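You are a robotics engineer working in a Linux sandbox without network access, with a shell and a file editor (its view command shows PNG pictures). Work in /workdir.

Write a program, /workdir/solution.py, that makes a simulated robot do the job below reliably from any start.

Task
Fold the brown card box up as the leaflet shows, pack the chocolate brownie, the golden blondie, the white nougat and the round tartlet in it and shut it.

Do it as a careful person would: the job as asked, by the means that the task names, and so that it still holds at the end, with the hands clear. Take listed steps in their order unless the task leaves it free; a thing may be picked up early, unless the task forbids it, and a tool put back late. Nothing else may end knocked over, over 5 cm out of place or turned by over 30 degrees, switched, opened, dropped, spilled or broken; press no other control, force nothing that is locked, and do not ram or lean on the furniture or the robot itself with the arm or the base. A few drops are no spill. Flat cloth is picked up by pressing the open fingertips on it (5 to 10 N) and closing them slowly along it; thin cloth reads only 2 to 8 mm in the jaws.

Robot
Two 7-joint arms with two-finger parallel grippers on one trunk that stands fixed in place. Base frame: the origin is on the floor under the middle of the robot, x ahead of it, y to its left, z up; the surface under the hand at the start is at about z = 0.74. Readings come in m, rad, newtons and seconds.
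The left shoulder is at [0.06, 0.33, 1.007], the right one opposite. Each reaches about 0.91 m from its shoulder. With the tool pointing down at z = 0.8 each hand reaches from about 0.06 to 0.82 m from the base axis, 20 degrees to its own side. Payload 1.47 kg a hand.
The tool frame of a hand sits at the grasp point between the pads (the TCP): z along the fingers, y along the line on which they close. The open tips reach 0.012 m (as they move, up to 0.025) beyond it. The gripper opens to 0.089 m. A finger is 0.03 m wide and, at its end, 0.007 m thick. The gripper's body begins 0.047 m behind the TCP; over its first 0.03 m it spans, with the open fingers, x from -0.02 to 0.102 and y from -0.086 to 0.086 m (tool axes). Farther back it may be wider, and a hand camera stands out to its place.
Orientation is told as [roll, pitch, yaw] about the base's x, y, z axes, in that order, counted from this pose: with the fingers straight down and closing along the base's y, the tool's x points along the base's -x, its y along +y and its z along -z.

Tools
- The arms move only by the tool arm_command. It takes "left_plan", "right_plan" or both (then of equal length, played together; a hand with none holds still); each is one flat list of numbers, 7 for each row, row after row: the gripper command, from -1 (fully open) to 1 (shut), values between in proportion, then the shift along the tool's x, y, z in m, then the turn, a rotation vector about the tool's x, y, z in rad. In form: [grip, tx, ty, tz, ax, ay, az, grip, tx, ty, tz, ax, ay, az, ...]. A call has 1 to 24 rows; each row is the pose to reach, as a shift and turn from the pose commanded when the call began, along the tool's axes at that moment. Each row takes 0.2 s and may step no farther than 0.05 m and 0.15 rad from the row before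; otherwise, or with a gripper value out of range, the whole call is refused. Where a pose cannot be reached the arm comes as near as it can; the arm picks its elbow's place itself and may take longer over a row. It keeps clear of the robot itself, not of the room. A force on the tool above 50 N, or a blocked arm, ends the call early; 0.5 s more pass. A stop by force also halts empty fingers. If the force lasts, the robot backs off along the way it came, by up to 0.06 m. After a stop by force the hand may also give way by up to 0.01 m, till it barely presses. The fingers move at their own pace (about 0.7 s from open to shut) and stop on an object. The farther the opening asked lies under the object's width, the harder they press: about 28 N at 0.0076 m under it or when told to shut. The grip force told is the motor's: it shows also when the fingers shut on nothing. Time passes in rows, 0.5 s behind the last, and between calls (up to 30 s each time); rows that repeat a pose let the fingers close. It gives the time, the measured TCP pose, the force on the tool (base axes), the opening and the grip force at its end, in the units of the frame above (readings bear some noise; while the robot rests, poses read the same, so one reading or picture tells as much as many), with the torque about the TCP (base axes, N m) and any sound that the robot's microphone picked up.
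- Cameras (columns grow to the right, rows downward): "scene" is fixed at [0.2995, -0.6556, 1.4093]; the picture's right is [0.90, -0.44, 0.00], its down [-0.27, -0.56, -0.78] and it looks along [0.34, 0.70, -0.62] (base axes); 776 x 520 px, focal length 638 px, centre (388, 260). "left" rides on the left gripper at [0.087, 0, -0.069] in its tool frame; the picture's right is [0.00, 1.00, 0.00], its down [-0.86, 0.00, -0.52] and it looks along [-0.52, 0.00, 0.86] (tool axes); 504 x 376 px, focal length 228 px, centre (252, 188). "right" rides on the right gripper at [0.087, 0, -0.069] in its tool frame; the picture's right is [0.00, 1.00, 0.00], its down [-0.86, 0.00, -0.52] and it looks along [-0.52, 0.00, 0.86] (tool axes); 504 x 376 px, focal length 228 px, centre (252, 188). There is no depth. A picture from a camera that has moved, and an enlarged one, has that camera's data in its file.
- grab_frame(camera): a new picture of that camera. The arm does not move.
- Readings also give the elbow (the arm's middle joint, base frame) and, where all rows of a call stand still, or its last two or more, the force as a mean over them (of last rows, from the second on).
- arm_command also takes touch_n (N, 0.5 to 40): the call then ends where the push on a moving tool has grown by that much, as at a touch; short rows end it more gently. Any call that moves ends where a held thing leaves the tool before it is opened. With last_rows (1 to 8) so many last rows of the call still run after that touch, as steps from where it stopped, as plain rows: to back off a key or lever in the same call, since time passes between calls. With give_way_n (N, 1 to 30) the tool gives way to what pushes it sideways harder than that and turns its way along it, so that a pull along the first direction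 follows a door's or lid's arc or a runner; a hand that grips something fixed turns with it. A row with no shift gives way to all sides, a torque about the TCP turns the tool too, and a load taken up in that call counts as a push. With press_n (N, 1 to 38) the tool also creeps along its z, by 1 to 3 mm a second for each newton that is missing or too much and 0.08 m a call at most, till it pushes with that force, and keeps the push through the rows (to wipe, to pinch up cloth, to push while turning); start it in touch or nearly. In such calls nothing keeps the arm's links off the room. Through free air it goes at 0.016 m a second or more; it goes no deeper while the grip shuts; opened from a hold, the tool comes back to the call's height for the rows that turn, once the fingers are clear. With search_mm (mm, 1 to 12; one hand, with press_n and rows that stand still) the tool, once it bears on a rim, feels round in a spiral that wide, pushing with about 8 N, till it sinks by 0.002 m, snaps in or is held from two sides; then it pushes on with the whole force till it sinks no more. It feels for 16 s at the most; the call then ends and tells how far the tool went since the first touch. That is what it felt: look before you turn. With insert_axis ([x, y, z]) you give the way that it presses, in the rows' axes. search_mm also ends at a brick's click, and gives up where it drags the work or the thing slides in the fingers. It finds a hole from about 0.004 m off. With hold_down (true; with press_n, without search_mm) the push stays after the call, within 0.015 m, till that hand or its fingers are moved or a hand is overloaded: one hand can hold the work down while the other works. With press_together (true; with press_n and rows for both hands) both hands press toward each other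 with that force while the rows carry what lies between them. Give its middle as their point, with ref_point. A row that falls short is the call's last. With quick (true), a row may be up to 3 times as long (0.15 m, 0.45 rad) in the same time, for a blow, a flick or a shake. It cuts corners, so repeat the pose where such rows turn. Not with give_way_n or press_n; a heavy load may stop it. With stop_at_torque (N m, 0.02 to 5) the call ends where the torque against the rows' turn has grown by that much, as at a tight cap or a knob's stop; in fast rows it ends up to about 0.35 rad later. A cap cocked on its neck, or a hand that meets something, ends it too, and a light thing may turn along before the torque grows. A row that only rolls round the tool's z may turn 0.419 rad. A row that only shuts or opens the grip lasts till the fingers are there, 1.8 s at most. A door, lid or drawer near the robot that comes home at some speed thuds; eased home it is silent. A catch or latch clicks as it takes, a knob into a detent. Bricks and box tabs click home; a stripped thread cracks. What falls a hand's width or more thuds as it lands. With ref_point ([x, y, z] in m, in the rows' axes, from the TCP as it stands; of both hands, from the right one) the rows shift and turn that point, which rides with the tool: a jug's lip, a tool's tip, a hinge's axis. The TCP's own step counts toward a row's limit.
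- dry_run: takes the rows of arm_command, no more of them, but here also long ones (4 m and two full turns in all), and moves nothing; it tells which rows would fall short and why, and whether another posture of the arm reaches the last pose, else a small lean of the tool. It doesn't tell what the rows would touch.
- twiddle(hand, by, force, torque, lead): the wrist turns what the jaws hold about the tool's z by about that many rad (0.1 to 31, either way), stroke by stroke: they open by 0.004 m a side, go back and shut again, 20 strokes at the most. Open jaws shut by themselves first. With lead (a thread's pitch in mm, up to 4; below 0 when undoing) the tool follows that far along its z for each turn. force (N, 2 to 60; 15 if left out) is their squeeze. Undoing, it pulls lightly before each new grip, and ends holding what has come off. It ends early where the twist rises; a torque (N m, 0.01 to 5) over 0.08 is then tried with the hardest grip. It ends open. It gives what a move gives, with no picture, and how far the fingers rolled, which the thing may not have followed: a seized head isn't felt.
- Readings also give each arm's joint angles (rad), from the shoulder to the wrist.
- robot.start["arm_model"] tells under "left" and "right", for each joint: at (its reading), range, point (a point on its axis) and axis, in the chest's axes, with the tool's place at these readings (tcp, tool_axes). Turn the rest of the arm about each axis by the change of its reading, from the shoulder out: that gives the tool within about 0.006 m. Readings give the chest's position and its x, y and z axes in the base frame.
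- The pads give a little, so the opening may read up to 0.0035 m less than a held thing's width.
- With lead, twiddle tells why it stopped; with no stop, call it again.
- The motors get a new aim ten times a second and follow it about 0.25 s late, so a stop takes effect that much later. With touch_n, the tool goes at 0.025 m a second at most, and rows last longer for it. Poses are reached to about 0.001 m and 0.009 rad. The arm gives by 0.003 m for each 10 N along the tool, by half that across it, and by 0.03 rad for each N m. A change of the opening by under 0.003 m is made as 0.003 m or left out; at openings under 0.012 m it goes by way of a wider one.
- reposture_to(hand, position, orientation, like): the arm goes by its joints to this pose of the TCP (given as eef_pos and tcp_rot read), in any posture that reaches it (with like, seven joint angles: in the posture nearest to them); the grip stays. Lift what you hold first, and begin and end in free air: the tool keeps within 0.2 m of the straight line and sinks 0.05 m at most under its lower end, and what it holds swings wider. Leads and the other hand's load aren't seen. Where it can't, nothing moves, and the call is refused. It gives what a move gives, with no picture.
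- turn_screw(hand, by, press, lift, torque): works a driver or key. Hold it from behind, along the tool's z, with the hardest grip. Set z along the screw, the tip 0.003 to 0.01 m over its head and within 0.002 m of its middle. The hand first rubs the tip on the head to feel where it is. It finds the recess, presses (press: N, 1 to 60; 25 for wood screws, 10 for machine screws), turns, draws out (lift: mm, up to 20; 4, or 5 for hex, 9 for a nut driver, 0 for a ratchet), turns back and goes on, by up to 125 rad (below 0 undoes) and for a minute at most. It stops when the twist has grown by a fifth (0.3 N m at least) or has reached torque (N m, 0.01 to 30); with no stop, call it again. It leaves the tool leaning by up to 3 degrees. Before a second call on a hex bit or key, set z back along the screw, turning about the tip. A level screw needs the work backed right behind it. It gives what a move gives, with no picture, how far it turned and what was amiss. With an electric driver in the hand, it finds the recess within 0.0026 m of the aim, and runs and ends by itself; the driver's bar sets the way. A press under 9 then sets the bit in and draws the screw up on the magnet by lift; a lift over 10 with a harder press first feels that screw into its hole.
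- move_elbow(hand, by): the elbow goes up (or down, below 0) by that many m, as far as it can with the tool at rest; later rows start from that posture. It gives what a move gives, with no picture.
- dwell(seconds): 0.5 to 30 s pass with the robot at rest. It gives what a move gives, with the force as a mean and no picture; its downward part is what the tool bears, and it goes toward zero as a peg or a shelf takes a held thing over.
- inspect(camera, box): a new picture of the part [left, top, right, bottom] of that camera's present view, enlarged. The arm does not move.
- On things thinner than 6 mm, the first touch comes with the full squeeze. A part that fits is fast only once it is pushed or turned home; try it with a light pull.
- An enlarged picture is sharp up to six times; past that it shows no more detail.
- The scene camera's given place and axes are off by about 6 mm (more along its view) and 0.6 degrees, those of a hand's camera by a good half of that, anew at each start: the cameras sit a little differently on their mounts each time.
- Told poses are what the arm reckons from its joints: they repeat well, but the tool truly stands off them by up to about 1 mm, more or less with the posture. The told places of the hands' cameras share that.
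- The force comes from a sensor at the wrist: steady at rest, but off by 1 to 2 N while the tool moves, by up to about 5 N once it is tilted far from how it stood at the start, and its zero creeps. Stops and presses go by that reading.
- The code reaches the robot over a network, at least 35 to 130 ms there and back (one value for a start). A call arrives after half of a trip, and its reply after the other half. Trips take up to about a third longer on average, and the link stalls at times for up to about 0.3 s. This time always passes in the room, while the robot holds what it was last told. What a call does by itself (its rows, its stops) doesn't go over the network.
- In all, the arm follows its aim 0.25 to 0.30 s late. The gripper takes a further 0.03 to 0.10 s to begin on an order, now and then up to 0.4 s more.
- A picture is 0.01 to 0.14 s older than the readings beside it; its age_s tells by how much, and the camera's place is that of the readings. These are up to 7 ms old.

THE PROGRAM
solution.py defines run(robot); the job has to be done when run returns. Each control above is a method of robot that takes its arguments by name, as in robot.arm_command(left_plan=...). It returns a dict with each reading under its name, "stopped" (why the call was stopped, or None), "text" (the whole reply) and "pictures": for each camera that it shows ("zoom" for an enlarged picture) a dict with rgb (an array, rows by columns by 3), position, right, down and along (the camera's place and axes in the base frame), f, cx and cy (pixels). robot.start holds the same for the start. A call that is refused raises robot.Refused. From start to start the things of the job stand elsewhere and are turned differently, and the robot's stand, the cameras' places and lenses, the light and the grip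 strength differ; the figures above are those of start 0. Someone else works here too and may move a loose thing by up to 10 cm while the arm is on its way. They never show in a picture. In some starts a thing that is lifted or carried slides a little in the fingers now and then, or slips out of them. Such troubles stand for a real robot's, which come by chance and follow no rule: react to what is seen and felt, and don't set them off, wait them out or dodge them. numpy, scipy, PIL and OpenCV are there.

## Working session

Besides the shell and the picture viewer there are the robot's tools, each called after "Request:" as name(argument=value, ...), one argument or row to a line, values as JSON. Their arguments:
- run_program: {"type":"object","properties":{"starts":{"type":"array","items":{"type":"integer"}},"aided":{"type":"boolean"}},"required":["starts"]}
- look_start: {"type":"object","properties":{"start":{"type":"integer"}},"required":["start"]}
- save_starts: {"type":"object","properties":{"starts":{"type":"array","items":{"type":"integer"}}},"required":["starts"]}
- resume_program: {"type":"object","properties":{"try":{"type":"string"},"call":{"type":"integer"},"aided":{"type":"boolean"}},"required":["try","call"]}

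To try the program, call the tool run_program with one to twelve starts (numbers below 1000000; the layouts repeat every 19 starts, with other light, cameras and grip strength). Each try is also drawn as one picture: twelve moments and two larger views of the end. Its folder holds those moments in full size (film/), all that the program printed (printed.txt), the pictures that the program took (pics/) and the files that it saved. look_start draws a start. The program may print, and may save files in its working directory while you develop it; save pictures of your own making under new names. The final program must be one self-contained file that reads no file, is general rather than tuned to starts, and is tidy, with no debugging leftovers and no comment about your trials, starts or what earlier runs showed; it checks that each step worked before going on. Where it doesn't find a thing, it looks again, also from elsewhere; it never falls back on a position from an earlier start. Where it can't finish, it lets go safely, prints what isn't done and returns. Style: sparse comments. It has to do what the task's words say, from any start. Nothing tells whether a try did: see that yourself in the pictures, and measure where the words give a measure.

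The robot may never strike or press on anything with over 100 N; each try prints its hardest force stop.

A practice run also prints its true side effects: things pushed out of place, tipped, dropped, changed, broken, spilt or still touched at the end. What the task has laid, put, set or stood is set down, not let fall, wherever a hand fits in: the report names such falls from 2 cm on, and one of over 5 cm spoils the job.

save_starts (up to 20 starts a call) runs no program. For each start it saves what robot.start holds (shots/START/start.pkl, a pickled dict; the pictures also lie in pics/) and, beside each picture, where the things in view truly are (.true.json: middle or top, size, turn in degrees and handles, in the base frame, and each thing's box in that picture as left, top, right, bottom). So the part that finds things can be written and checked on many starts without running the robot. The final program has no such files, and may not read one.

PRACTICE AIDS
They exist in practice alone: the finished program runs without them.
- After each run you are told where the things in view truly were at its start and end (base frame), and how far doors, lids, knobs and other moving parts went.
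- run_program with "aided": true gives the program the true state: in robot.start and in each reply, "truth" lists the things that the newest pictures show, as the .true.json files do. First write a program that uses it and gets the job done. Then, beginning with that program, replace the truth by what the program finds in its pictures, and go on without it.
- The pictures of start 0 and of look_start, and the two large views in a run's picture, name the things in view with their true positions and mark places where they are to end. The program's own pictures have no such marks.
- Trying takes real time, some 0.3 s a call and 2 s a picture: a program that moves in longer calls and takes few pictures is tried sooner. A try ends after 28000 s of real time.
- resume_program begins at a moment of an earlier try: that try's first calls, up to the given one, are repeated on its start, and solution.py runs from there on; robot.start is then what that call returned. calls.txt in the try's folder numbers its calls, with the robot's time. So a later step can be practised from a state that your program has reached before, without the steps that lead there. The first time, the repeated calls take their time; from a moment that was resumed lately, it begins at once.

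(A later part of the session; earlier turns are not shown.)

View /workdir/view/o.png

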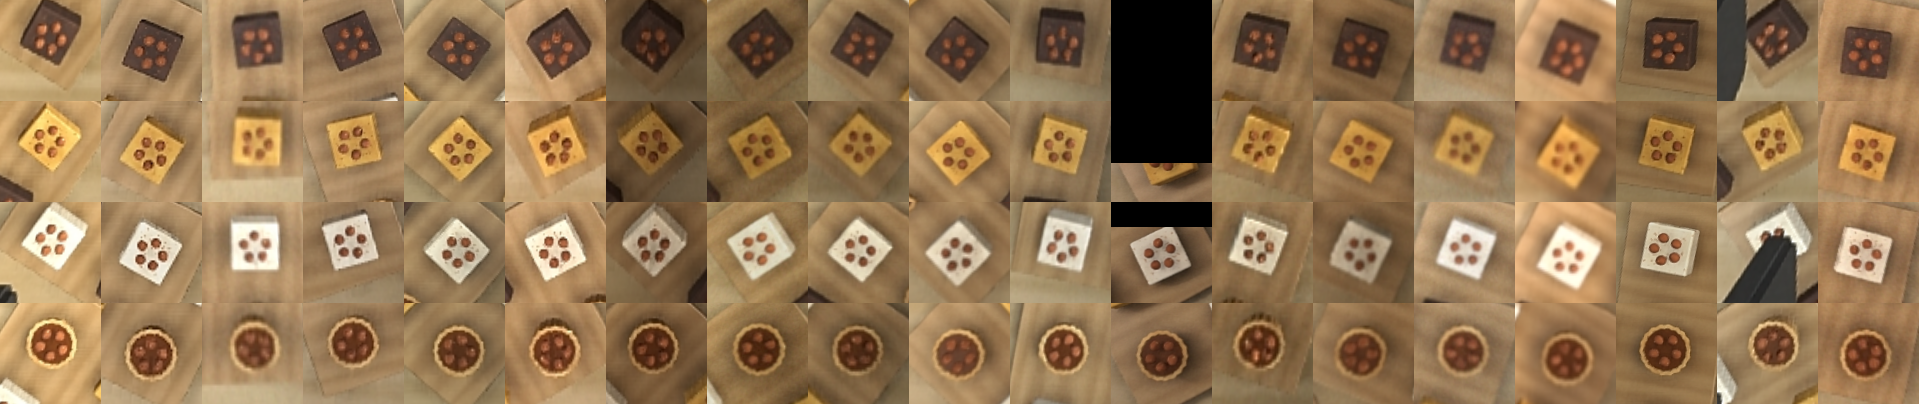

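```bash
cd /workdir; ls -la . dev
```

```text
.:
total 76
drwxr-xr-x  9 agent agent  4096 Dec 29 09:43 .
drwxr-xr-x 22 root  root   4096 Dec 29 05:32 ..
drwxr-xr-x  2 agent agent  4096 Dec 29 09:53 __pycache__
drwxr-xr-x  2 agent agent  4096 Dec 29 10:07 dev
drwxr-xr-x  2 agent agent  4096 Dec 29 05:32 pics
drwxr-xr-x 47 agent agent  4096 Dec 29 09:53 runs
drwxr-xr-x 21 agent agent  4096 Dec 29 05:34 shots
-rw-r--r--  1 agent agent 29114 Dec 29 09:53 solution.py
drwxr-xr-x  3 agent agent  4096 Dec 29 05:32 start0
drwxr-xr-x  2 agent agent  4096 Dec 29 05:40 view

dev:
total 212
drwxr-xr-x 2 agent agent 4096 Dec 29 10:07 .
drwxr-xr-x 9 agent agent 4096 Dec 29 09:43 ..
-rw-r--r-- 1 agent agent 7896 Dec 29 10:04 core.py
-rw-r--r-- 1 agent agent 3696 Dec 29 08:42 dbg.py
-rw-r--r-- 1 agent agent 1225 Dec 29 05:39 e1.py
-rw-r--r-- 1 agent agent 1024 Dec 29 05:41 e2.py
-rw-r--r-- 1 agent agent 2008 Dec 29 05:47 e3.py
-rw-r--r-- 1 agent agent 2675 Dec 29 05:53 e4.py
-rw-r--r-- 1 agent agent 3499 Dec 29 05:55 e5.py
-rw-r--r-- 1 agent agent 2495 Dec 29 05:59 e6.py
-rw-r--r-- 1 agent agent 1808 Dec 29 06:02 e7.py
-rw-r--r-- 1 agent agent 2479 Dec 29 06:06 e8.py
-rw-r--r-- 1 agent agent 2148 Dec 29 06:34 e9.py
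-rw-r--r-- 1 agent agent 7089 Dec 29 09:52 fake.py
-rwxr-xr-x 1 agent agent   70 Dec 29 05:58 last.sh
-rw-r--r-- 1 agent agent 5441 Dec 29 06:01 lib0.py
-rw-r--r-- 1 agent agent  914 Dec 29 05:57 lib1.py
-rwxr-xr-x 1 agent agent   83 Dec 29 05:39 mk.sh
-rw-r--r-- 1 agent agent  422 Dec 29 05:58 mont.py
-rw-r--r-- 1 agent agent 4521 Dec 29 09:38 old2_s4.py
-rw-r--r-- 1 agent agent 4521 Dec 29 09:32 old_s4.py
-rw-r--r-- 1 agent agent  804 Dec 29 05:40 ortho.py
-rwxr-xr-x 1 agent agent  203 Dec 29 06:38 p.sh
-rw-r--r-- 1 agent agent 1212 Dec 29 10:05 poses.json
-rw-r--r-- 1 agent agent  240 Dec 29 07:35 r1.py
-rw-r--r-- 1 agent agent 1050 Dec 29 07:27 r2.py
-rw-r--r-- 1 agent agent  137 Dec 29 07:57 r3.py
-rw-r--r-- 1 agent agent 1171 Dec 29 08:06 r4.py
-rw-r--r-- 1 agent agent  321 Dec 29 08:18 r5.py
-rw-r--r-- 1 agent agent  743 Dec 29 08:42 r6.py
-rw-r--r-- 1 agent agent  725 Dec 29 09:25 r7.py
-rw-r--r-- 1 agent agent 1241 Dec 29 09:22 r8.py
-rw-r--r-- 1 agent agent  337 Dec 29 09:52 r9.py
-rw-r--r-- 1 agent agent 3448 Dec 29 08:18 s0.py
-rw-r--r-- 1 agent agent 4709 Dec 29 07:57 s1.py
-rw-r--r-- 1 agent agent 2385 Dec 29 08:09 s2.py
-rw-r--r-- 1 agent agent 4264 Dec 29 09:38 s3.py
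-rw-r--r-- 1 agent agent 3945 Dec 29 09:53 s4.py
-rw-r--r-- 1 agent agent 1923 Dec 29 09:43 s5.py
-rw-r--r-- 1 agent agent 1367 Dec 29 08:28 scan.py
-rw-r--r-- 1 agent agent 1981 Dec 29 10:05 t1.py
-rw-r--r-- 1 agent agent 1329 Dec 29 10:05 t2.py
-rw-r--r-- 1 agent agent 1126 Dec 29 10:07 t3.py
-rw-r--r-- 1 agent agent 1251 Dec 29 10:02 top.py
-rw-r--r-- 1 agent agent 6442 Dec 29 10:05 v1.py
```

```bash
cd /workdir/dev; cat core.py dbg.py
```

```text
import math

import cv2
import numpy as np
from scipy.optimize import least_squares
from scipy.spatial.transform import Rotation as Rot

DOWN = np.diag([-1.0, 1.0, -1.0])
OPEN = 0.0888
SHOULDER = {'left': (0.06, 0.33), 'right': (0.06, -0.33)}
HANDS = ('left', 'right')
X, Y, Z = np.eye(3)


def vec(*a):
    return np.array(a, float)


def unit(a):
    return a / np.linalg.norm(a)


def sin(deg):
    return math.sin(math.radians(deg))


def cos(deg):
    return math.cos(math.radians(deg))


def rot(axis, deg):
    return Rot.from_rotvec(unit(np.asarray(axis, float)) * math.radians(deg)).as_matrix()


def wrap(deg, about=0.0):
    return (deg - about + 180) % 360 - 180 + about


def heading(v):
    return math.degrees(math.atan2(v[1], v[0]))


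def tip_reach(w):
    return float(np.interp(w, [0, 0.02, 0.04, 0.05, 0.06, 0.075, OPEN],
                           [0.0245, 0.0252, 0.0245, 0.0232, 0.0215, 0.0178, 0.0130]))


def lean_to(direction, deg):
    """The turn that tips the hand's back from the vertical toward a level direction."""
    return rot(np.cross(Z, direction), deg)


def upright(camera):
    """Tool axes with the fingers down and the camera toward a heading."""
    return rot(Z, camera + 180) @ DOWN


def split(R):
    """A tool orientation as (lean as a rotation vector, heading of the camera)."""
    axis = np.cross(Z, -R[:, 2])
    n = np.linalg.norm(axis)
    lean = axis / n * math.atan2(n, -R[2, 2]) if n > 1e-9 else np.zeros(3)
    return lean, heading(Rot.from_rotvec(-lean).apply(R[:, 0]))


class Frame:
    def __init__(self, origin, yaw):
        self.o, self.yaw, self.R = np.array(origin, float), yaw, rot(Z, yaw)

    def at(self, *p):
        return self.o + self.R @ np.ravel(p)

    def local(self, p):
        return (np.asarray(p) - self.o) @ self.R

    def tipped(self, about, deg):
        F = Frame(self.o, self.yaw)
        F.R = self.R @ rot(X, deg)
        F.o = self.at(about) - F.R @ about
        return F

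    def pose(self, tip, R, w, pad=None):
        """The hand pose that puts the middle of the tips, or the pad edge of the finger toward `pad`, at `tip`."""
        p = np.asarray(tip, float) - R[:, 2] * tip_reach(w)
        if pad is not None:
            p = p - R[:, 1] * math.copysign(w / 2, R[:, 1] @ pad)
        return self.at(p), self.R @ R, w


class Rig:
    """Both arms, driven by lists of (position, axes, opening) in the base frame."""

    def __init__(self, robot):
        self.robot, self.last = robot, robot.start
        self.cmd = {h: [*self.pose(h), self.width(h) if self.width(h) > 0.004 else 0.0] for h in HANDS}

    def pose(self, h):
        return np.array(self.last[h + '_eef_pos']), Rot.from_euler('xyz', self.last[h + '_tcp_rot']).as_matrix() @ DOWN

    def force(self, h):
        return np.array(self.last[h + '_ft_force'])

    def width(self, h):
        return self.last[h + '_grip_width']

    def rows(self, h, way, step, turn):
        p, R, w = self.cmd[h]
        out = []
        for q, S, v in way:
            q, S, v = p if q is None else q, R if S is None else S, w if v is None else v
            rv = Rot.from_matrix(R.T @ S).as_rotvec()
            n = max(1, math.ceil(np.linalg.norm(q - p) / step - 1e-6), math.ceil(np.linalg.norm(rv) / turn - 1e-6))
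            for t in np.arange(1, n + 1) / n:
                out.append((p + (q - p) * t, R @ Rot.from_rotvec(rv * t).as_matrix(), w + (v - w) * t))
            p, R, w = q, S, v
        return out

    def plan(self, h, rows):
        p, R, _ = self.cmd[h]
        return [float(x) for q, S, w in rows
                for x in (np.clip(1 - 2 * w / OPEN, -1, 1), *(R.T @ (q - p)), *Rot.from_matrix(R.T @ S).as_rotvec())]

    def nearest(self, h, rows):
        p, R = self.pose(h)
        best = None
        for a, b in zip(rows, rows[1:]):
            rv = Rot.from_matrix(a[1].T @ b[1]).as_rotvec()
            d = np.r_[b[0] - a[0], 0.05 * rv]
            e = np.r_[p - a[0], 0.05 * Rot.from_matrix(a[1].T @ R).as_rotvec()]
            t = float(np.clip(e @ d / max(d @ d, 1e-12), 0, 1))
            miss = np.linalg.norm(e - t * d)
            if best is None or miss < best[0]:
                best = miss, [a[0] + t * d[:3], a[1] @ Rot.from_rotvec(t * rv).as_matrix(), a[2] + t * (b[2] - a[2])]
        return best[1]

    def go(self, ways, step=0.04, turn=0.14, **options):
        """Play the ways of one or both hands; gives the reason of an early stop, or None."""
        plans = {h: self.rows(h, way, step, turn) for h, way in ways.items()}
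        n = max(map(len, plans.values()))
        for rows in plans.values():
            rows += [rows[-1]] * (n - len(rows))
        size = 24 if all(np.trace(self.cmd[h][1].T @ r[1]) > -0.7 for h in plans for r in plans[h]) else 18
        for i in range(0, n, size):
            part = {h: rows[i:i + size] for h, rows in plans.items()}
            self.last = self.robot.arm_command(**{h + '_plan': self.plan(h, r) for h, r in part.items()}, **options)
            why = self.last['stopped']
            for h, rows in part.items():
                was = self.cmd[h]
                self.cmd[h] = self.nearest(h, [was] + rows) if why else list(rows[-1])
                p, R = self.pose(h)
                if 'press_n' in options:
                    axis = was[1] @ options['insert_axis']
                    self.cmd[h][0] = self.cmd[h][0] + axis * ((p - self.cmd[h][0]) @ axis + 0.0003 * options['press_n'])
                elif (why and 'measured one' in why) or h + ' hand out of reach' in self.last['text']:
                    self.cmd[h][:2] = p, R
            if why:
                return why
        return None

    def move(self, h, *way, **options):
        return self.go({h: way}, **options)

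    def shift(self, h, d, **options):
        return self.move(h, (self.cmd[h][0] + d, None, None), **options)

    def swing(self, h, goal):
        """A straight way to a pose, rolling the way round that the wrist has room for."""
        p, R, w = self.cmd[h]
        q, S, v = goal
        (lean0, turn0), (lean1, turn1) = split(R), split(S)
        roll = math.degrees(self.last[h + '_joint angles'][6]) * (1 if h == 'left' else -1)
        turn0 = wrap(turn0, heading(p[:2] - SHOULDER[h]) + roll)
        turn1 = wrap(turn1, heading(q[:2] - SHOULDER[h]))
        n = max(1, math.ceil(abs(turn1 - turn0) / 40))
        return [(p + (q - p) * t, Rot.from_rotvec(lean0 + (lean1 - lean0) * t).as_matrix() @ upright(turn0 + (turn1 - turn0) * t),
                 w + (v - w) * t) for t in np.arange(1, n + 1) / n]

    def travel(self, **goals):
        why = self.go({h: self.swing(h, goal) + [(None, None, None)] for h, goal in goals.items()})
        for h in goals:
            self.sync(h)
        return why

    def sync(self, h):
        self.cmd[h][:2] = self.pose(h)

    def give(self, h, force):
        """How far the command has to lead the hand for it to push with `force`."""
        r = self.cmd[h][0] - (*SHOULDER[h], 1.007)
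        along = r * (r @ force) / (r @ r)
        return 0.00035 * along + 0.0021 * (r @ r) * (force - along)

    def bear(self, h, force, zero, within=2.0):
        """With the hand in touch, bring its push to `force`; gives the push reached."""
        for _ in range(6):
            missing = force - (zero - self.force(h))
            if np.linalg.norm(missing) < within:
                break
            self.shift(h, 0.9 * self.give(h, missing), step=0.006)
        return zero - self.force(h)

    def axis(self, h, d):
        return (self.cmd[h][1].T @ unit(d)).tolist()

    def reposture(self, h, p, R):
        like = [-0.5, 0.5, 0.8, 1.6, -0.4, 1.3, 0.0]
        self.last = self.robot.reposture_to(hand=h, position=list(map(float, p)), like=like,
                                            orientation=Rot.from_matrix(R @ DOWN).as_euler('xyz').tolist())
        self.cmd[h][:2] = self.pose(h)

np.set_printoptions(precision=4, suppress=True, linewidth=200)
SEEN = {}
def truth(r):
    T = {t['name'].replace('brown card box ', ''): t for t in r.get('truth', [])}
    SEEN.update(T)
    return T
def true_box(g):
    truth(g.last); b = SEEN['brown card box']
    return Frame((b['centre'][0], b['centre'][1], 0.74), b['yaw'])
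def locate(g, B):
    T = true_box(g); B.o, B.yaw, B.R = T.o, T.yaw, T.R
def moved(b):
    k = (tuple(b.get('centre', ())), b.get('yaw'), b.get('tilt'))
    if not b or SEEN.get('was') == k: return ''
    SEEN['was'] = k
    return f" box{list(k[0])} {k[1]} {k[2]}"
ANG = {}
def state(g):
    T = truth(g.last); b = T.get('brown card box', {}); out = []
    for k, v in sorted(T.items()):
        if 'now' in v and abs(v['now'] - ANG.get(k, 0)) > 1.5:
            ANG[k] = v['now']; out.append(f"{''.join(w[0] for w in k.split()) if ' ' in k else k}={v['now']:.0f}")
    return ' '.join(out) + moved(b)
def mark(g, tag):
    ANG.clear(); print('MARK', tag, 't=%.1f' % g.last['clock'], state(g))
def say(g, tag, B=None, pic=None):
    if pic: 
        r = g.robot.grab_frame(camera=pic); g.last = {**g.last, 'truth': r.get('truth', [])}
    R = B.R if B else np.eye(3)
    s = f"{tag}: {state(g)}"
    for h in HANDS:
        F = g.force(h) @ R; e = (g.pose(h)[0] - g.cmd[h][0]) @ R * 1000
        if (np.abs(F).max() > 1.5 or np.abs(e).max() > 1.5) and (F[2] < 20 or tag == 'held'): s += f" |{h[0]} F{np.round(F).astype(int)} e{np.round(e).astype(int)} w{g.width(h)*1000:.0f}"
    for h in HANDS:
        q = np.array(g.last[h + '_joint angles']); lo = np.array([-3.05, -2.02, -3.05, -0.05, -3.05, -1.66, -3.05]); hi = np.array([3.05, 2.06, 3.05, 3.16, 3.05, 3.1, 3.05])
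        if min((q - lo).min(), (hi - q).min()) < 0.15: s += f" LIM{h[0]}{np.round(q, 1)}"
    print(s, (g.last['stopped'] or '')[:50])
def snap(g, B, at=(0, 0, 0.03), half=130):
    c = g.robot.start['pictures']['scene'] if 'scene' in g.robot.start.get('pictures', {}) else None
    if c is None:
        c = SEEN.get('cam') or g.robot.grab_frame(camera='scene')['pictures']['scene']; SEEN['cam'] = c
    d = B.at(*at) - c['position']; z = d @ c['along']
    u, v = c['cx'] + c['f'] * (d @ c['right']) / z, c['cy'] + c['f'] * (d @ c['down']) / z
    H, W = c['rgb'].shape[:2]; hw, hh = half, half * 2 // 3
    u, v = min(max(u, hw), W - hw), min(max(v, hh), H - hh)
    g.robot.inspect(camera='scene', box=[int(u - hw), int(v - hh), int(u + hw), int(v + hh)])

class Carry:
    def __contains__(s, w): return 0.006 < w < 0.013
Carry = Carry()
_go = Rig.go
def go_checked(self, ways, **k):
    why = _go(self, ways, **k)
    t = self.last.get('text', '')
    SEEN['n'] = SEEN.get('n', 0) + 1
    b = truth(self.last).get('brown card box')
    if b:
        now = np.r_[b['centre'][:2], b['yaw'] * 0.0015]
        if np.linalg.norm(now - SEEN.get('pos', now)) > 0.003 and self.width('left') not in Carry and not b['tilt']: print('   MOVED in go', SEEN['n'], list(ways), b['centre'], b['yaw'])
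        SEEN['pos'] = now
    if 'short' in t or 'reach' in t: print('   SHORT:', [l for l in t.split(chr(10)) if 'short' in l or 'reach' in l][0][:200])
    if why and 'touch_n' not in k: print('   STOP:', why[:100])
    for l in t.split(chr(10)):
        if 'click' in l or 'thud' in l or 'crack' in l: print('   SOUND:', l[:100])
    return why
Rig.go = go_checked
def closeup(g, h, p, half=40):
    c = g.robot.grab_frame(camera=h)['pictures'][h]
    d = p - c['position']; z = d @ c['along']
    u, v = c['cx'] + c['f'] * (d @ c['right']) / z, c['cy'] + c['f'] * (d @ c['down']) / z
    g.robot.inspect(camera=h, box=[int(u - half), int(v - half * 2 // 3), int(u + half), int(v + half * 2 // 3)])
```

```bash
cd /workdir/dev; cat s0.py s1.py s2.py s3.py
```

```text
LID_SPOTS = [(0, 0.285), (-0.1, 0.2), (0.1, 0.2), (-0.06, 0.14), (0.06, 0.14), (-0.06, 0.245), (0.06, 0.245)]
FLAT_SPOTS = LID_SPOTS + [(x, y) for x in (-0.11, 0, 0.11) for y in (-0.055, 0.055)] + [(-0.06, -0.15), (0.06, -0.15)]
TRAY_SPOTS = LID_SPOTS + [(0, 0)]


def reaching(h, p, roll=0.0):
    """Tool axes for a fingertip at p: leaning toward the shoulder as far as the reach needs."""
    d = np.asarray(p[:2]) - SHOULDER[h]
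    tilt = float(np.interp(np.linalg.norm(d), [0.55, 0.8], [0, 27]))
    side = Y if h == 'left' else -Y
    return lean_to(vec(*-d, 0), tilt) @ lean_to(side, 8) @ upright(heading(d) + roll)


def between(A, B, t, about=(0, 0, 0)):
    yaw = A.yaw + (B.yaw - A.yaw) * t
    return Frame(A.at(about) * (1 - t) + B.at(about) * t - rot(Z, yaw) @ about, yaw)


def pick_spots(frames, spots, edge):
    best = None
    for a in spots:
        for b in spots:
            P, Q = (np.array([F.at(*s, 0)[:2] for F in frames]) for s in (a, b))
            far = [np.linalg.norm(p - SHOULDER[h], axis=1) for h, p in zip(HANDS, (P, Q))]
            apart, beside = math.dist(a, b), (P - Q)[:, 1].min()
            if apart < 0.16 or beside < 0 or np.max(far) > 0.8 or np.min(far) < 0.32 or min(P[:, 0].min(), Q[:, 0].min()) < edge + 0.03:
                continue
            score = min(apart, 0.3) + min(beside, 0.15) - 2 * max(0, np.max(far) - 0.7)
            if best is None or score > best[0]:
                best = score, a, b
    return best and best[1:]


def drag(g, B, goal, spots, edge, about):
    """Slide the blank with a fingertip of each hand pressed on it, as far toward `goal` as one stroke goes."""
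    for share in (1, 0.7, 0.5, 0.35, 0.2):
        pair = abs(goal.yaw - B.yaw) * share < 100 and pick_spots([between(B, goal, t, about) for t in np.linspace(0, share, 6)], spots, edge)
        if pair:
            break
    else:
        return False
    print('drag', share, pair)
    turn = (goal.yaw - B.yaw) * share
    def pose(h, s, t, z):
        p = between(B, goal, t * share, about).at(*s, z)
        R = reaching(h, p, turn * (t - 0.5) * 0.5)
        return p - R[:, 2] * tip_reach(0), R, 0
    spot = dict(zip(HANDS, pair))
    g.travel(**{h: pose(h, s, 0, 0.1) for h, s in spot.items()})
    g.go({h: [pose(h, s, 0, 0.014)] for h, s in spot.items()})
    zero = {h: g.force(h) for h in HANDS}
    g.go({h: [pose(h, s, 0, 0.003)] for h, s in spot.items()}, step=0.004)
    for h in HANDS:
        g.bear(h, -8 * Z, zero[h])
    say(g, 'press')
    lead = {h: g.cmd[h][0] - pose(h, s, 0, 0)[0] for h, s in spot.items()}
    n = max(3, math.ceil(max(abs(turn) / 4, np.linalg.norm(goal.at(about) - B.at(about)) * share / 0.012)))
    g.go({h: [(p + lead[h], R, w) for p, R, w in (pose(h, s, t, 0) for t in np.arange(1, n + 1) / n)] for h, s in spot.items()})
    say(g, 'dragged'); E = between(B, goal, share, about); print('   wanted', E.o, E.yaw)
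    g.go({h: [(g.pose(h)[0] + Z * 0.004, None, None), (g.pose(h)[0] + Z * 0.1, None, None)] for h in HANDS})
    return True


def bring(g, B, middle, yaw, spots, edge, about):
    for _ in range(6):
        goal = Frame(vec(*middle, 0.74) - rot(Z, yaw) @ about, yaw)
        if abs(yaw - B.yaw) < 5 and np.linalg.norm(goal.at(about) - B.at(about)) < 0.015:
            return True
        was = B.yaw
        if not drag(g, B, goal, spots, edge, about):
            return False
        locate(g, B)
        B.yaw = wrap(B.yaw, (was + yaw) / 2)


# The blank, in the frame of its base: x to the right, y toward the lid.
HALF_X, HALF_Y, WALL, CARD = 0.0865, 0.0765, 0.045, 0.003
EAR_Y = {-1: -0.0745, 1: 0.076}
HAND_OF = {-1: 'left', 1: 'right'}
STAY = (None, None, None)


def hold(g, B, h, x, y, R, force=(0, 0, -15)):
    g.move(h, B.pose((x, y, 0.010), R, 0))
    zero = g.force(h)
    g.move(h, B.pose((x, y, 0.002), R, 0), step=0.004)
    g.bear(h, B.R @ force, zero)
    locate(g, B)


def crease_in(g):
    """Card keeps more of a fold that is held for a while."""
    g.last = g.robot.dwell(seconds=6)


def let_go(g, h, rise=0.09):
    p = g.pose(h)[0]
    g.move(h, (p + Z * 0.002, None, None), (vec(p[0], p[1], 0.74 + rise), None, None), step=0.015)


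def holding(side):
    return -side * 0.035, 0.0, lean_to(-side * X, 20) @ upright(90 + 90 * side)


class Crease:
    """A hinge on the table and the hand that works on the panel beyond it."""

    def __init__(self, g, B, h, point, out, length, camera):
        self.g, self.B, self.h, self.point, self.out, self.length, self.camera = g, B, h, point, out, length, camera

    def pad(self, u, z, tilt, w=0.035):
        return self.B.pose(self.point + self.out * u + Z * z, lean_to(self.out, tilt) @ upright(self.camera), w, self.out)

    def face(self, a, r, tilt, w=0.04, gap=0.0):
        off = CARD / 2 + gap
        return self.pad(r * cos(a) + off * sin(a), CARD / 2 + r * sin(a) - off * cos(a), tilt, w)

    def ready(self, z):
        return self.pad(self.length + 0.008, z, 5, 0.07)

    def lift(self, top, push, spring):
        """Press a pad against the flat panel's edge and carry the edge up by friction."""
        g, h, L, out = self.g, self.h, self.length, self.B.R @ self.out
        g.move(h, self.ready(0.007))
        zero = g.force(h)
        g.move(h, self.ready(-0.001), step=0.004)
        g.bear(h, -3 * Z, zero, 1.5)
        g.shift(h, -0.012 * out, step=0.004)
        first = -push * out - 3 * Z
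        g.bear(h, first, zero, 1.5); say(g, 'pre', self.B)
        p, R, w = g.cmd[h]
        way = []
        for a in (0.5, 1, 2, *np.arange(4, top + 1, 3)):
            force = -push * (cos(a) * out + sin(a) * Z) + spring * min(1, a / 12) * (cos(a) * Z - sin(a) * out)
            way.append((p + L * ((cos(a) - 1) * out + sin(a) * Z) + g.give(h, force - first), R, w))
        g.move(h, *way, step=0.02); say(g, 'lift', self.B)
        g.move(h, self.ready(L * sin(top)), step=0.01)


def raise_side(g, B, side):
    h, other = HAND_OF[side], HAND_OF[-side]
    x, y, R = holding(side)
    c = Crease(g, B, h, vec(side * HALF_X, 0, 0), side * X, WALL, 90)
    g.travel(**{other: B.pose((x, y, 0.09), R, 0), h: c.ready(0.08)})
    hold(g, B, other, x, y, R, (side * 6, 0, -32))
    c.lift(44, 18, 4.4)
    g.move(h, c.pad(WALL + 0.012, 0.005, 25, 0.04))
    g.move(h, c.pad(0.03, 0.010, 25, 0.04), c.face(60, 0.028, 25), step=0.006)
    g.move(h, *[c.face(a, 0.03, 20) for a in np.linspace(70, 152, 8)], step=0.008); say(g, 'end', B)
    crease_in(g)
    g.move(h, *[c.face(a, 0.03, 20) for a in (110, 90, 70, 50)], c.pad(0.035, 0.075, 20, 0.05))


def fold_ear(g, B, side, end, tight):
    h, s = HAND_OF[side], 85
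    up, inward = vec(side * cos(s), 0, sin(s)), vec(-side * sin(s), 0, cos(s))
    back = lean_to(-Y, 10 if end > 0 else 0) @ upright(90)
    hinge = vec(side * HALF_X, EAR_Y[end], CARD / 2)
    def outer(n, t, z=0.009):
        return B.pose(hinge + (-side * n, end * t, z), lean_to(side * X, 10) @ back, 0.04, side * X)
    def inner(n, t, w, height=0.026):
        return B.pose(hinge + end * t * Y + up * height + inward * n, lean_to(side * X, 90 - s) @ back, w, inward)
    clear = 0.068 if end < 0 else 0.058
    g.move(h, outer(-0.022, 0.042, 0.085), outer(-0.022, 0.042), step=0.02)
    g.move(h, outer(0.015, 0.038), outer(0.036, 0.021), STAY, STAY, step=0.008)
    g.move(h, outer(0.015, clear, 0.015), inner(0.022, clear, 0.05), step=0.015)
    g.move(h, inner(0.026, 0.005, 0.05), inner(0.026, -0.032, 0.04), inner(tight - CARD / 2, -0.032, tight), STAY, step=0.008); say(g, 'ear d', B)
    crease_in(g)
    g.move(h, inner(0.03, -0.03, 0.032), inner(0.03, 0.02, 0.032), inner(0.022, 0.04, 0.04), inner(0.015, 0.04, 0.04, 0.085), step=0.012)


def tray(g, B):
    raise_side(g, B, 1)
    let_go(g, 'left')
    raise_side(g, B, -1)
    g.shift('right', g.give('right', Z * 18 + B.R @ X * 6), step=0.01)
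    fold_ear(g, B, -1, -1, 0.03)
    fold_ear(g, B, -1, 1, 0.019)
    let_go(g, 'right')
    x, y, R = holding(1)
    g.travel(left=B.pose((x, y, 0.09), R, 0), right=B.pose((0.14, 0, 0.09), upright(90), 0.04))
    hold(g, B, 'left', x, y, R)
    fold_ear(g, B, 1, -1, 0.03)
    fold_ear(g, B, 1, 1, 0.019)
    let_go(g, 'left')


FLAP = 0.0965


def front_finger(B, y, z, tilt, w):
    """The pad edge of the left hand's finger nearer the lid, at a place measured from the front crease."""
    return B.pose((-0.035, y - HALF_Y, z), lean_to(-Y, tilt) @ lean_to(-X, 8) @ upright(180), w, Y)


def raise_front(g, B):
    h = 'left'
    edge = Crease(g, B, h, vec(0, -HALF_Y - 0.048, 0), -Y, FLAP - 0.048, 180)
    R = lean_to(X + Y * 0.5, 22) @ upright(0)
    g.travel(left=edge.ready(0.08))
    g.travel(right=B.pose((0.005, 0.045, 0.09), R, 0))
    hold(g, B, 'right', 0.005, 0.045, R, (0, -6, -32))
    edge.lift(55, 18, 4.4)
    c = Crease(g, B, h, vec(-0.035, -HALF_Y, 0), -Y, FLAP, 180)
    g.move(h, c.pad(FLAP + 0.014, 0.005, 25, 0.04)); say(g, 'under', B)
    g.move(h, c.pad(0.080, 0.009, 25, 0.04), step=0.006)
    g.move(h, *[c.pad(0.076 * cos(a), 0.076 * sin(a), 25, 0.03) for a in range(15, 105, 8)], step=0.012); say(g, 'up', B)
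    g.move(h, *[c.pad(-0.003 + 0.034 * cos(a), 0.053 + 0.034 * sin(a), 25, 0.025) for a in (135, 150, 165, 180)], step=0.006); say(g, 'over', B)


def roll_front(g, B):
    h = 'left'
    g.move(h, front_finger(B, 0.040, 0.056, 15, 0.003), STAY, STAY, front_finger(B, 0.039, 0.055, -3, 0.003))
    g.move(h, *[front_finger(B, 0.038, 0.054, -6, w) for w in np.linspace(0.01, 0.066, 8)], STAY)
    g.move(h, front_finger(B, 0.038, 0.052, 25, 0.066), front_finger(B, 0.037, 0.050, 30, 0.044), step=0.003); say(g, 'straddle', B)
    let_go(g, 'right')
    for y, z in ((0.036, 0.042), (0.034, 0.035), (0.030, 0.028), (0.023, 0.022), (0.014, 0.018), (0.007, 0.014), (0.0, 0.01)):
        d = vec(y + 0.002, max(0, z - 0.026))
        for _ in range(2):
            if not g.move(h, front_finger(B, y, z, heading(d), np.linalg.norm(d)), STAY, step=0.006): break
        say(g, y, B)
    locate(g, B)
    R = lean_to(X, 15) @ upright(0)
    g.travel(right=B.pose((0.045, 0.004 - HALF_Y, 0.09), R, 0))
    g.move('right', B.pose((0.045, 0.004 - HALF_Y, 0.056), R, 0)); mark(g, 'ready')
    for i in range(9):
        g.shift('right', -0.003 * Z + g.give('right', -4 * Z) * (1, 1, 0), step=0.002); say(g, 'press', B); print(g.force('right'))
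        if g.force('right')[2] > 38: break
    snap(g, B, (0, -0.06, 0.04), 100)
    let_go(g, 'right', 0.12)
    g.move(h, (None, None, 0.035), STAY, STAY)
    g.shift(h, Z * 0.1); say(g, 'free', B)
    snap(g, B, (0, -0.06, 0.04), 100)


BACK, LID, LID_X, FLAP_LEN = 0.0445, 0.142, 0.082, 0.038
TOE = vec(0, -HALF_Y - CARD / 2, 0)
REST = 45


def lid_axes(back, lid):
    """The lid's crease, the way along the lid and its inward normal, for the angles of the two long creases."""
    a = back + lid
    return vec(0, HALF_Y + BACK * cos(back), CARD / 2 + BACK * sin(back)), vec(0, cos(a), sin(a)), vec(0, -sin(a), cos(a))


def slanted(out, along, slant):
    """Tool axes for a pinch on a flap, the hand's back turned from the flap's way toward `along`."""
    back, camera = out * cos(slant) + along * sin(slant), along * cos(slant) - out * sin(slant)
    return np.column_stack([camera, np.cross(-back, camera), -back])


def on_front(B, w=0.0, rise=0.0):
    R = lean_to(-X, 30) @ upright(0)
    return B.pose(vec(-0.03, 0.003 - HALF_Y, 0.018) - R[:, 2] * rise, R, w)


def on_wing(B, side, back, fold, w=0.0, off=0.0, lid=0):
    o, along, inward = lid_axes(back, lid)
    out = side * X * cos(fold) + inward * sin(fold)
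    R = slanted(out, along, 45)
    return B.pose(o + side * LID_X * X + along * 0.092 + out * 0.021 - R[:, 2] * off, R, w)


def on_tuck(B, back, lid, fold, w=0.0, off=0.0):
    o, along, inward = lid_axes(back, lid)
    out = along * cos(fold) + inward * sin(fold)
    R = slanted(out, X, 25)
    return B.pose(o + along * LID + out * 0.016 - R[:, 2] * off, R, w)


def station(x, y, yaw, tip=0.0):
    """The tray with the foot of its front wall at (x, y), tipped forward about it."""
    return Frame(vec(x, y, 0.74) - rot(Z, yaw) @ TOE, yaw).tipped(TOE, tip)


def glide(a, b):
    a, b = np.array(a, float), np.array(b, float)
    n = max(2, math.ceil(np.abs((b - a) / (0.02, 0.02, 5, 5, 5, 7)[:len(a)]).max()))
    return [a + (b - a) * t for t in np.arange(1, n + 1) / n]


def carry(g, a, b):
    g.move('left', *[on_front(station(*s)) for s in glide(a, b)])
    return b


def pinch(g, at):
    p, R, w = at(0.08, 0.06)
    g.travel(right=(p + Z * 0.03, R, w))
    g.move('right', (p, R, w), at(0.08, 0), step=0.025)
    g.move('right', *[at(w, 0) for w in (0.065, 0.05, 0.035, 0.02, 0)], STAY, STAY, STAY)


def unpinch(g, at):
    g.move('right', at(0.03, 0), STAY, STAY, at(0.03, 0.09))


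def fold_wing(g, S, side, start, most):
    B = station(*S)
    for part in np.array_split(np.arange(start, most + 1, 5), 3):
        g.move('right', *[on_wing(B, side, REST, a) for a in part]); say(g, part[-1])
    crease_in(g)
    g.move('right', *[on_wing(B, side, REST, a) for a in np.linspace(most, 0.6 * most, 8)])
    unpinch(g, lambda w, off: on_wing(B, side, REST, 0.6 * most, w, off)); say(g, 'left wing')


def lid_flaps(g, B, x, P):
    g.travel(left=on_front(B, 0.035, 0.08))
    g.move('left', on_front(B, 0.035), step=0.02)
    g.move('left', on_front(B), STAY, STAY, STAY); say(g, 'front')
    S = carry(g, (*B.at(TOE)[:2], B.yaw, 0), (x + 0.03, P['y1'], P['yaw1'], 0))
    S = carry(g, S, (*S[:3], P['T1'])); say(g, 'tipped')
    pinch(g, lambda w, off: on_wing(station(*S), 1, -3, 10, w, off)); say(g, 'pinched')
    def both(a, b, at):
        steps = glide(a, b)
        g.go({'left': [on_front(station(*s[:4])) for s in steps], 'right': [at(station(*s[:4]), *s[4:]) for s in steps]})
        return b
    wing = lambda F, back: on_wing(F, 1, back, 10)
    state = both((*S, -3), (*S[:3], 0, 90), wing); say(g, 'back up')
    crease_in(g)
    S = both(state, (x, P['y2'], P['yaw2'], P['T2'], REST), wing)[:4]; say(g, 'eased')
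    fold_wing(g, S, 1, 10, 95)
    g.shift('right', Z * 0.05)
    S = carry(g, S, (x, P['y3'], P['yaw3'], P['T3']))
    pinch(g, lambda w, off: on_wing(station(*S), -1, REST, 10, w, off)); say(g, 'pinched')
    fold_wing(g, S, -1, 10, 95)
    g.shift('right', Z * 0.08)
    S = carry(g, S, (x, P['y4'], P['yaw4'], P['T4']))
    pinch(g, lambda w, off: on_tuck(station(*S), REST, 0, 5, w, off)); say(g, 'pinched')
    tuck = lambda F, back, fold, w=0.0, off=0.0: on_tuck(F, back, 0, fold, w, off)
    state = both((*S, REST, 5), (*S[:3], 10, 45, 75), tuck); say(g, 'tuck')
    state = both(state, (*S[:3], 0, 40, 135), tuck); say(g, 'tuck')
    crease_in(g)
    both(state, (*S[:3], 0, REST - 3, 80), tuck)
    B = station(*S[:3])
    unpinch(g, lambda w, off: tuck(B, REST - 3, 80, w, off)); say(g, 'tuck left')
    return B
```

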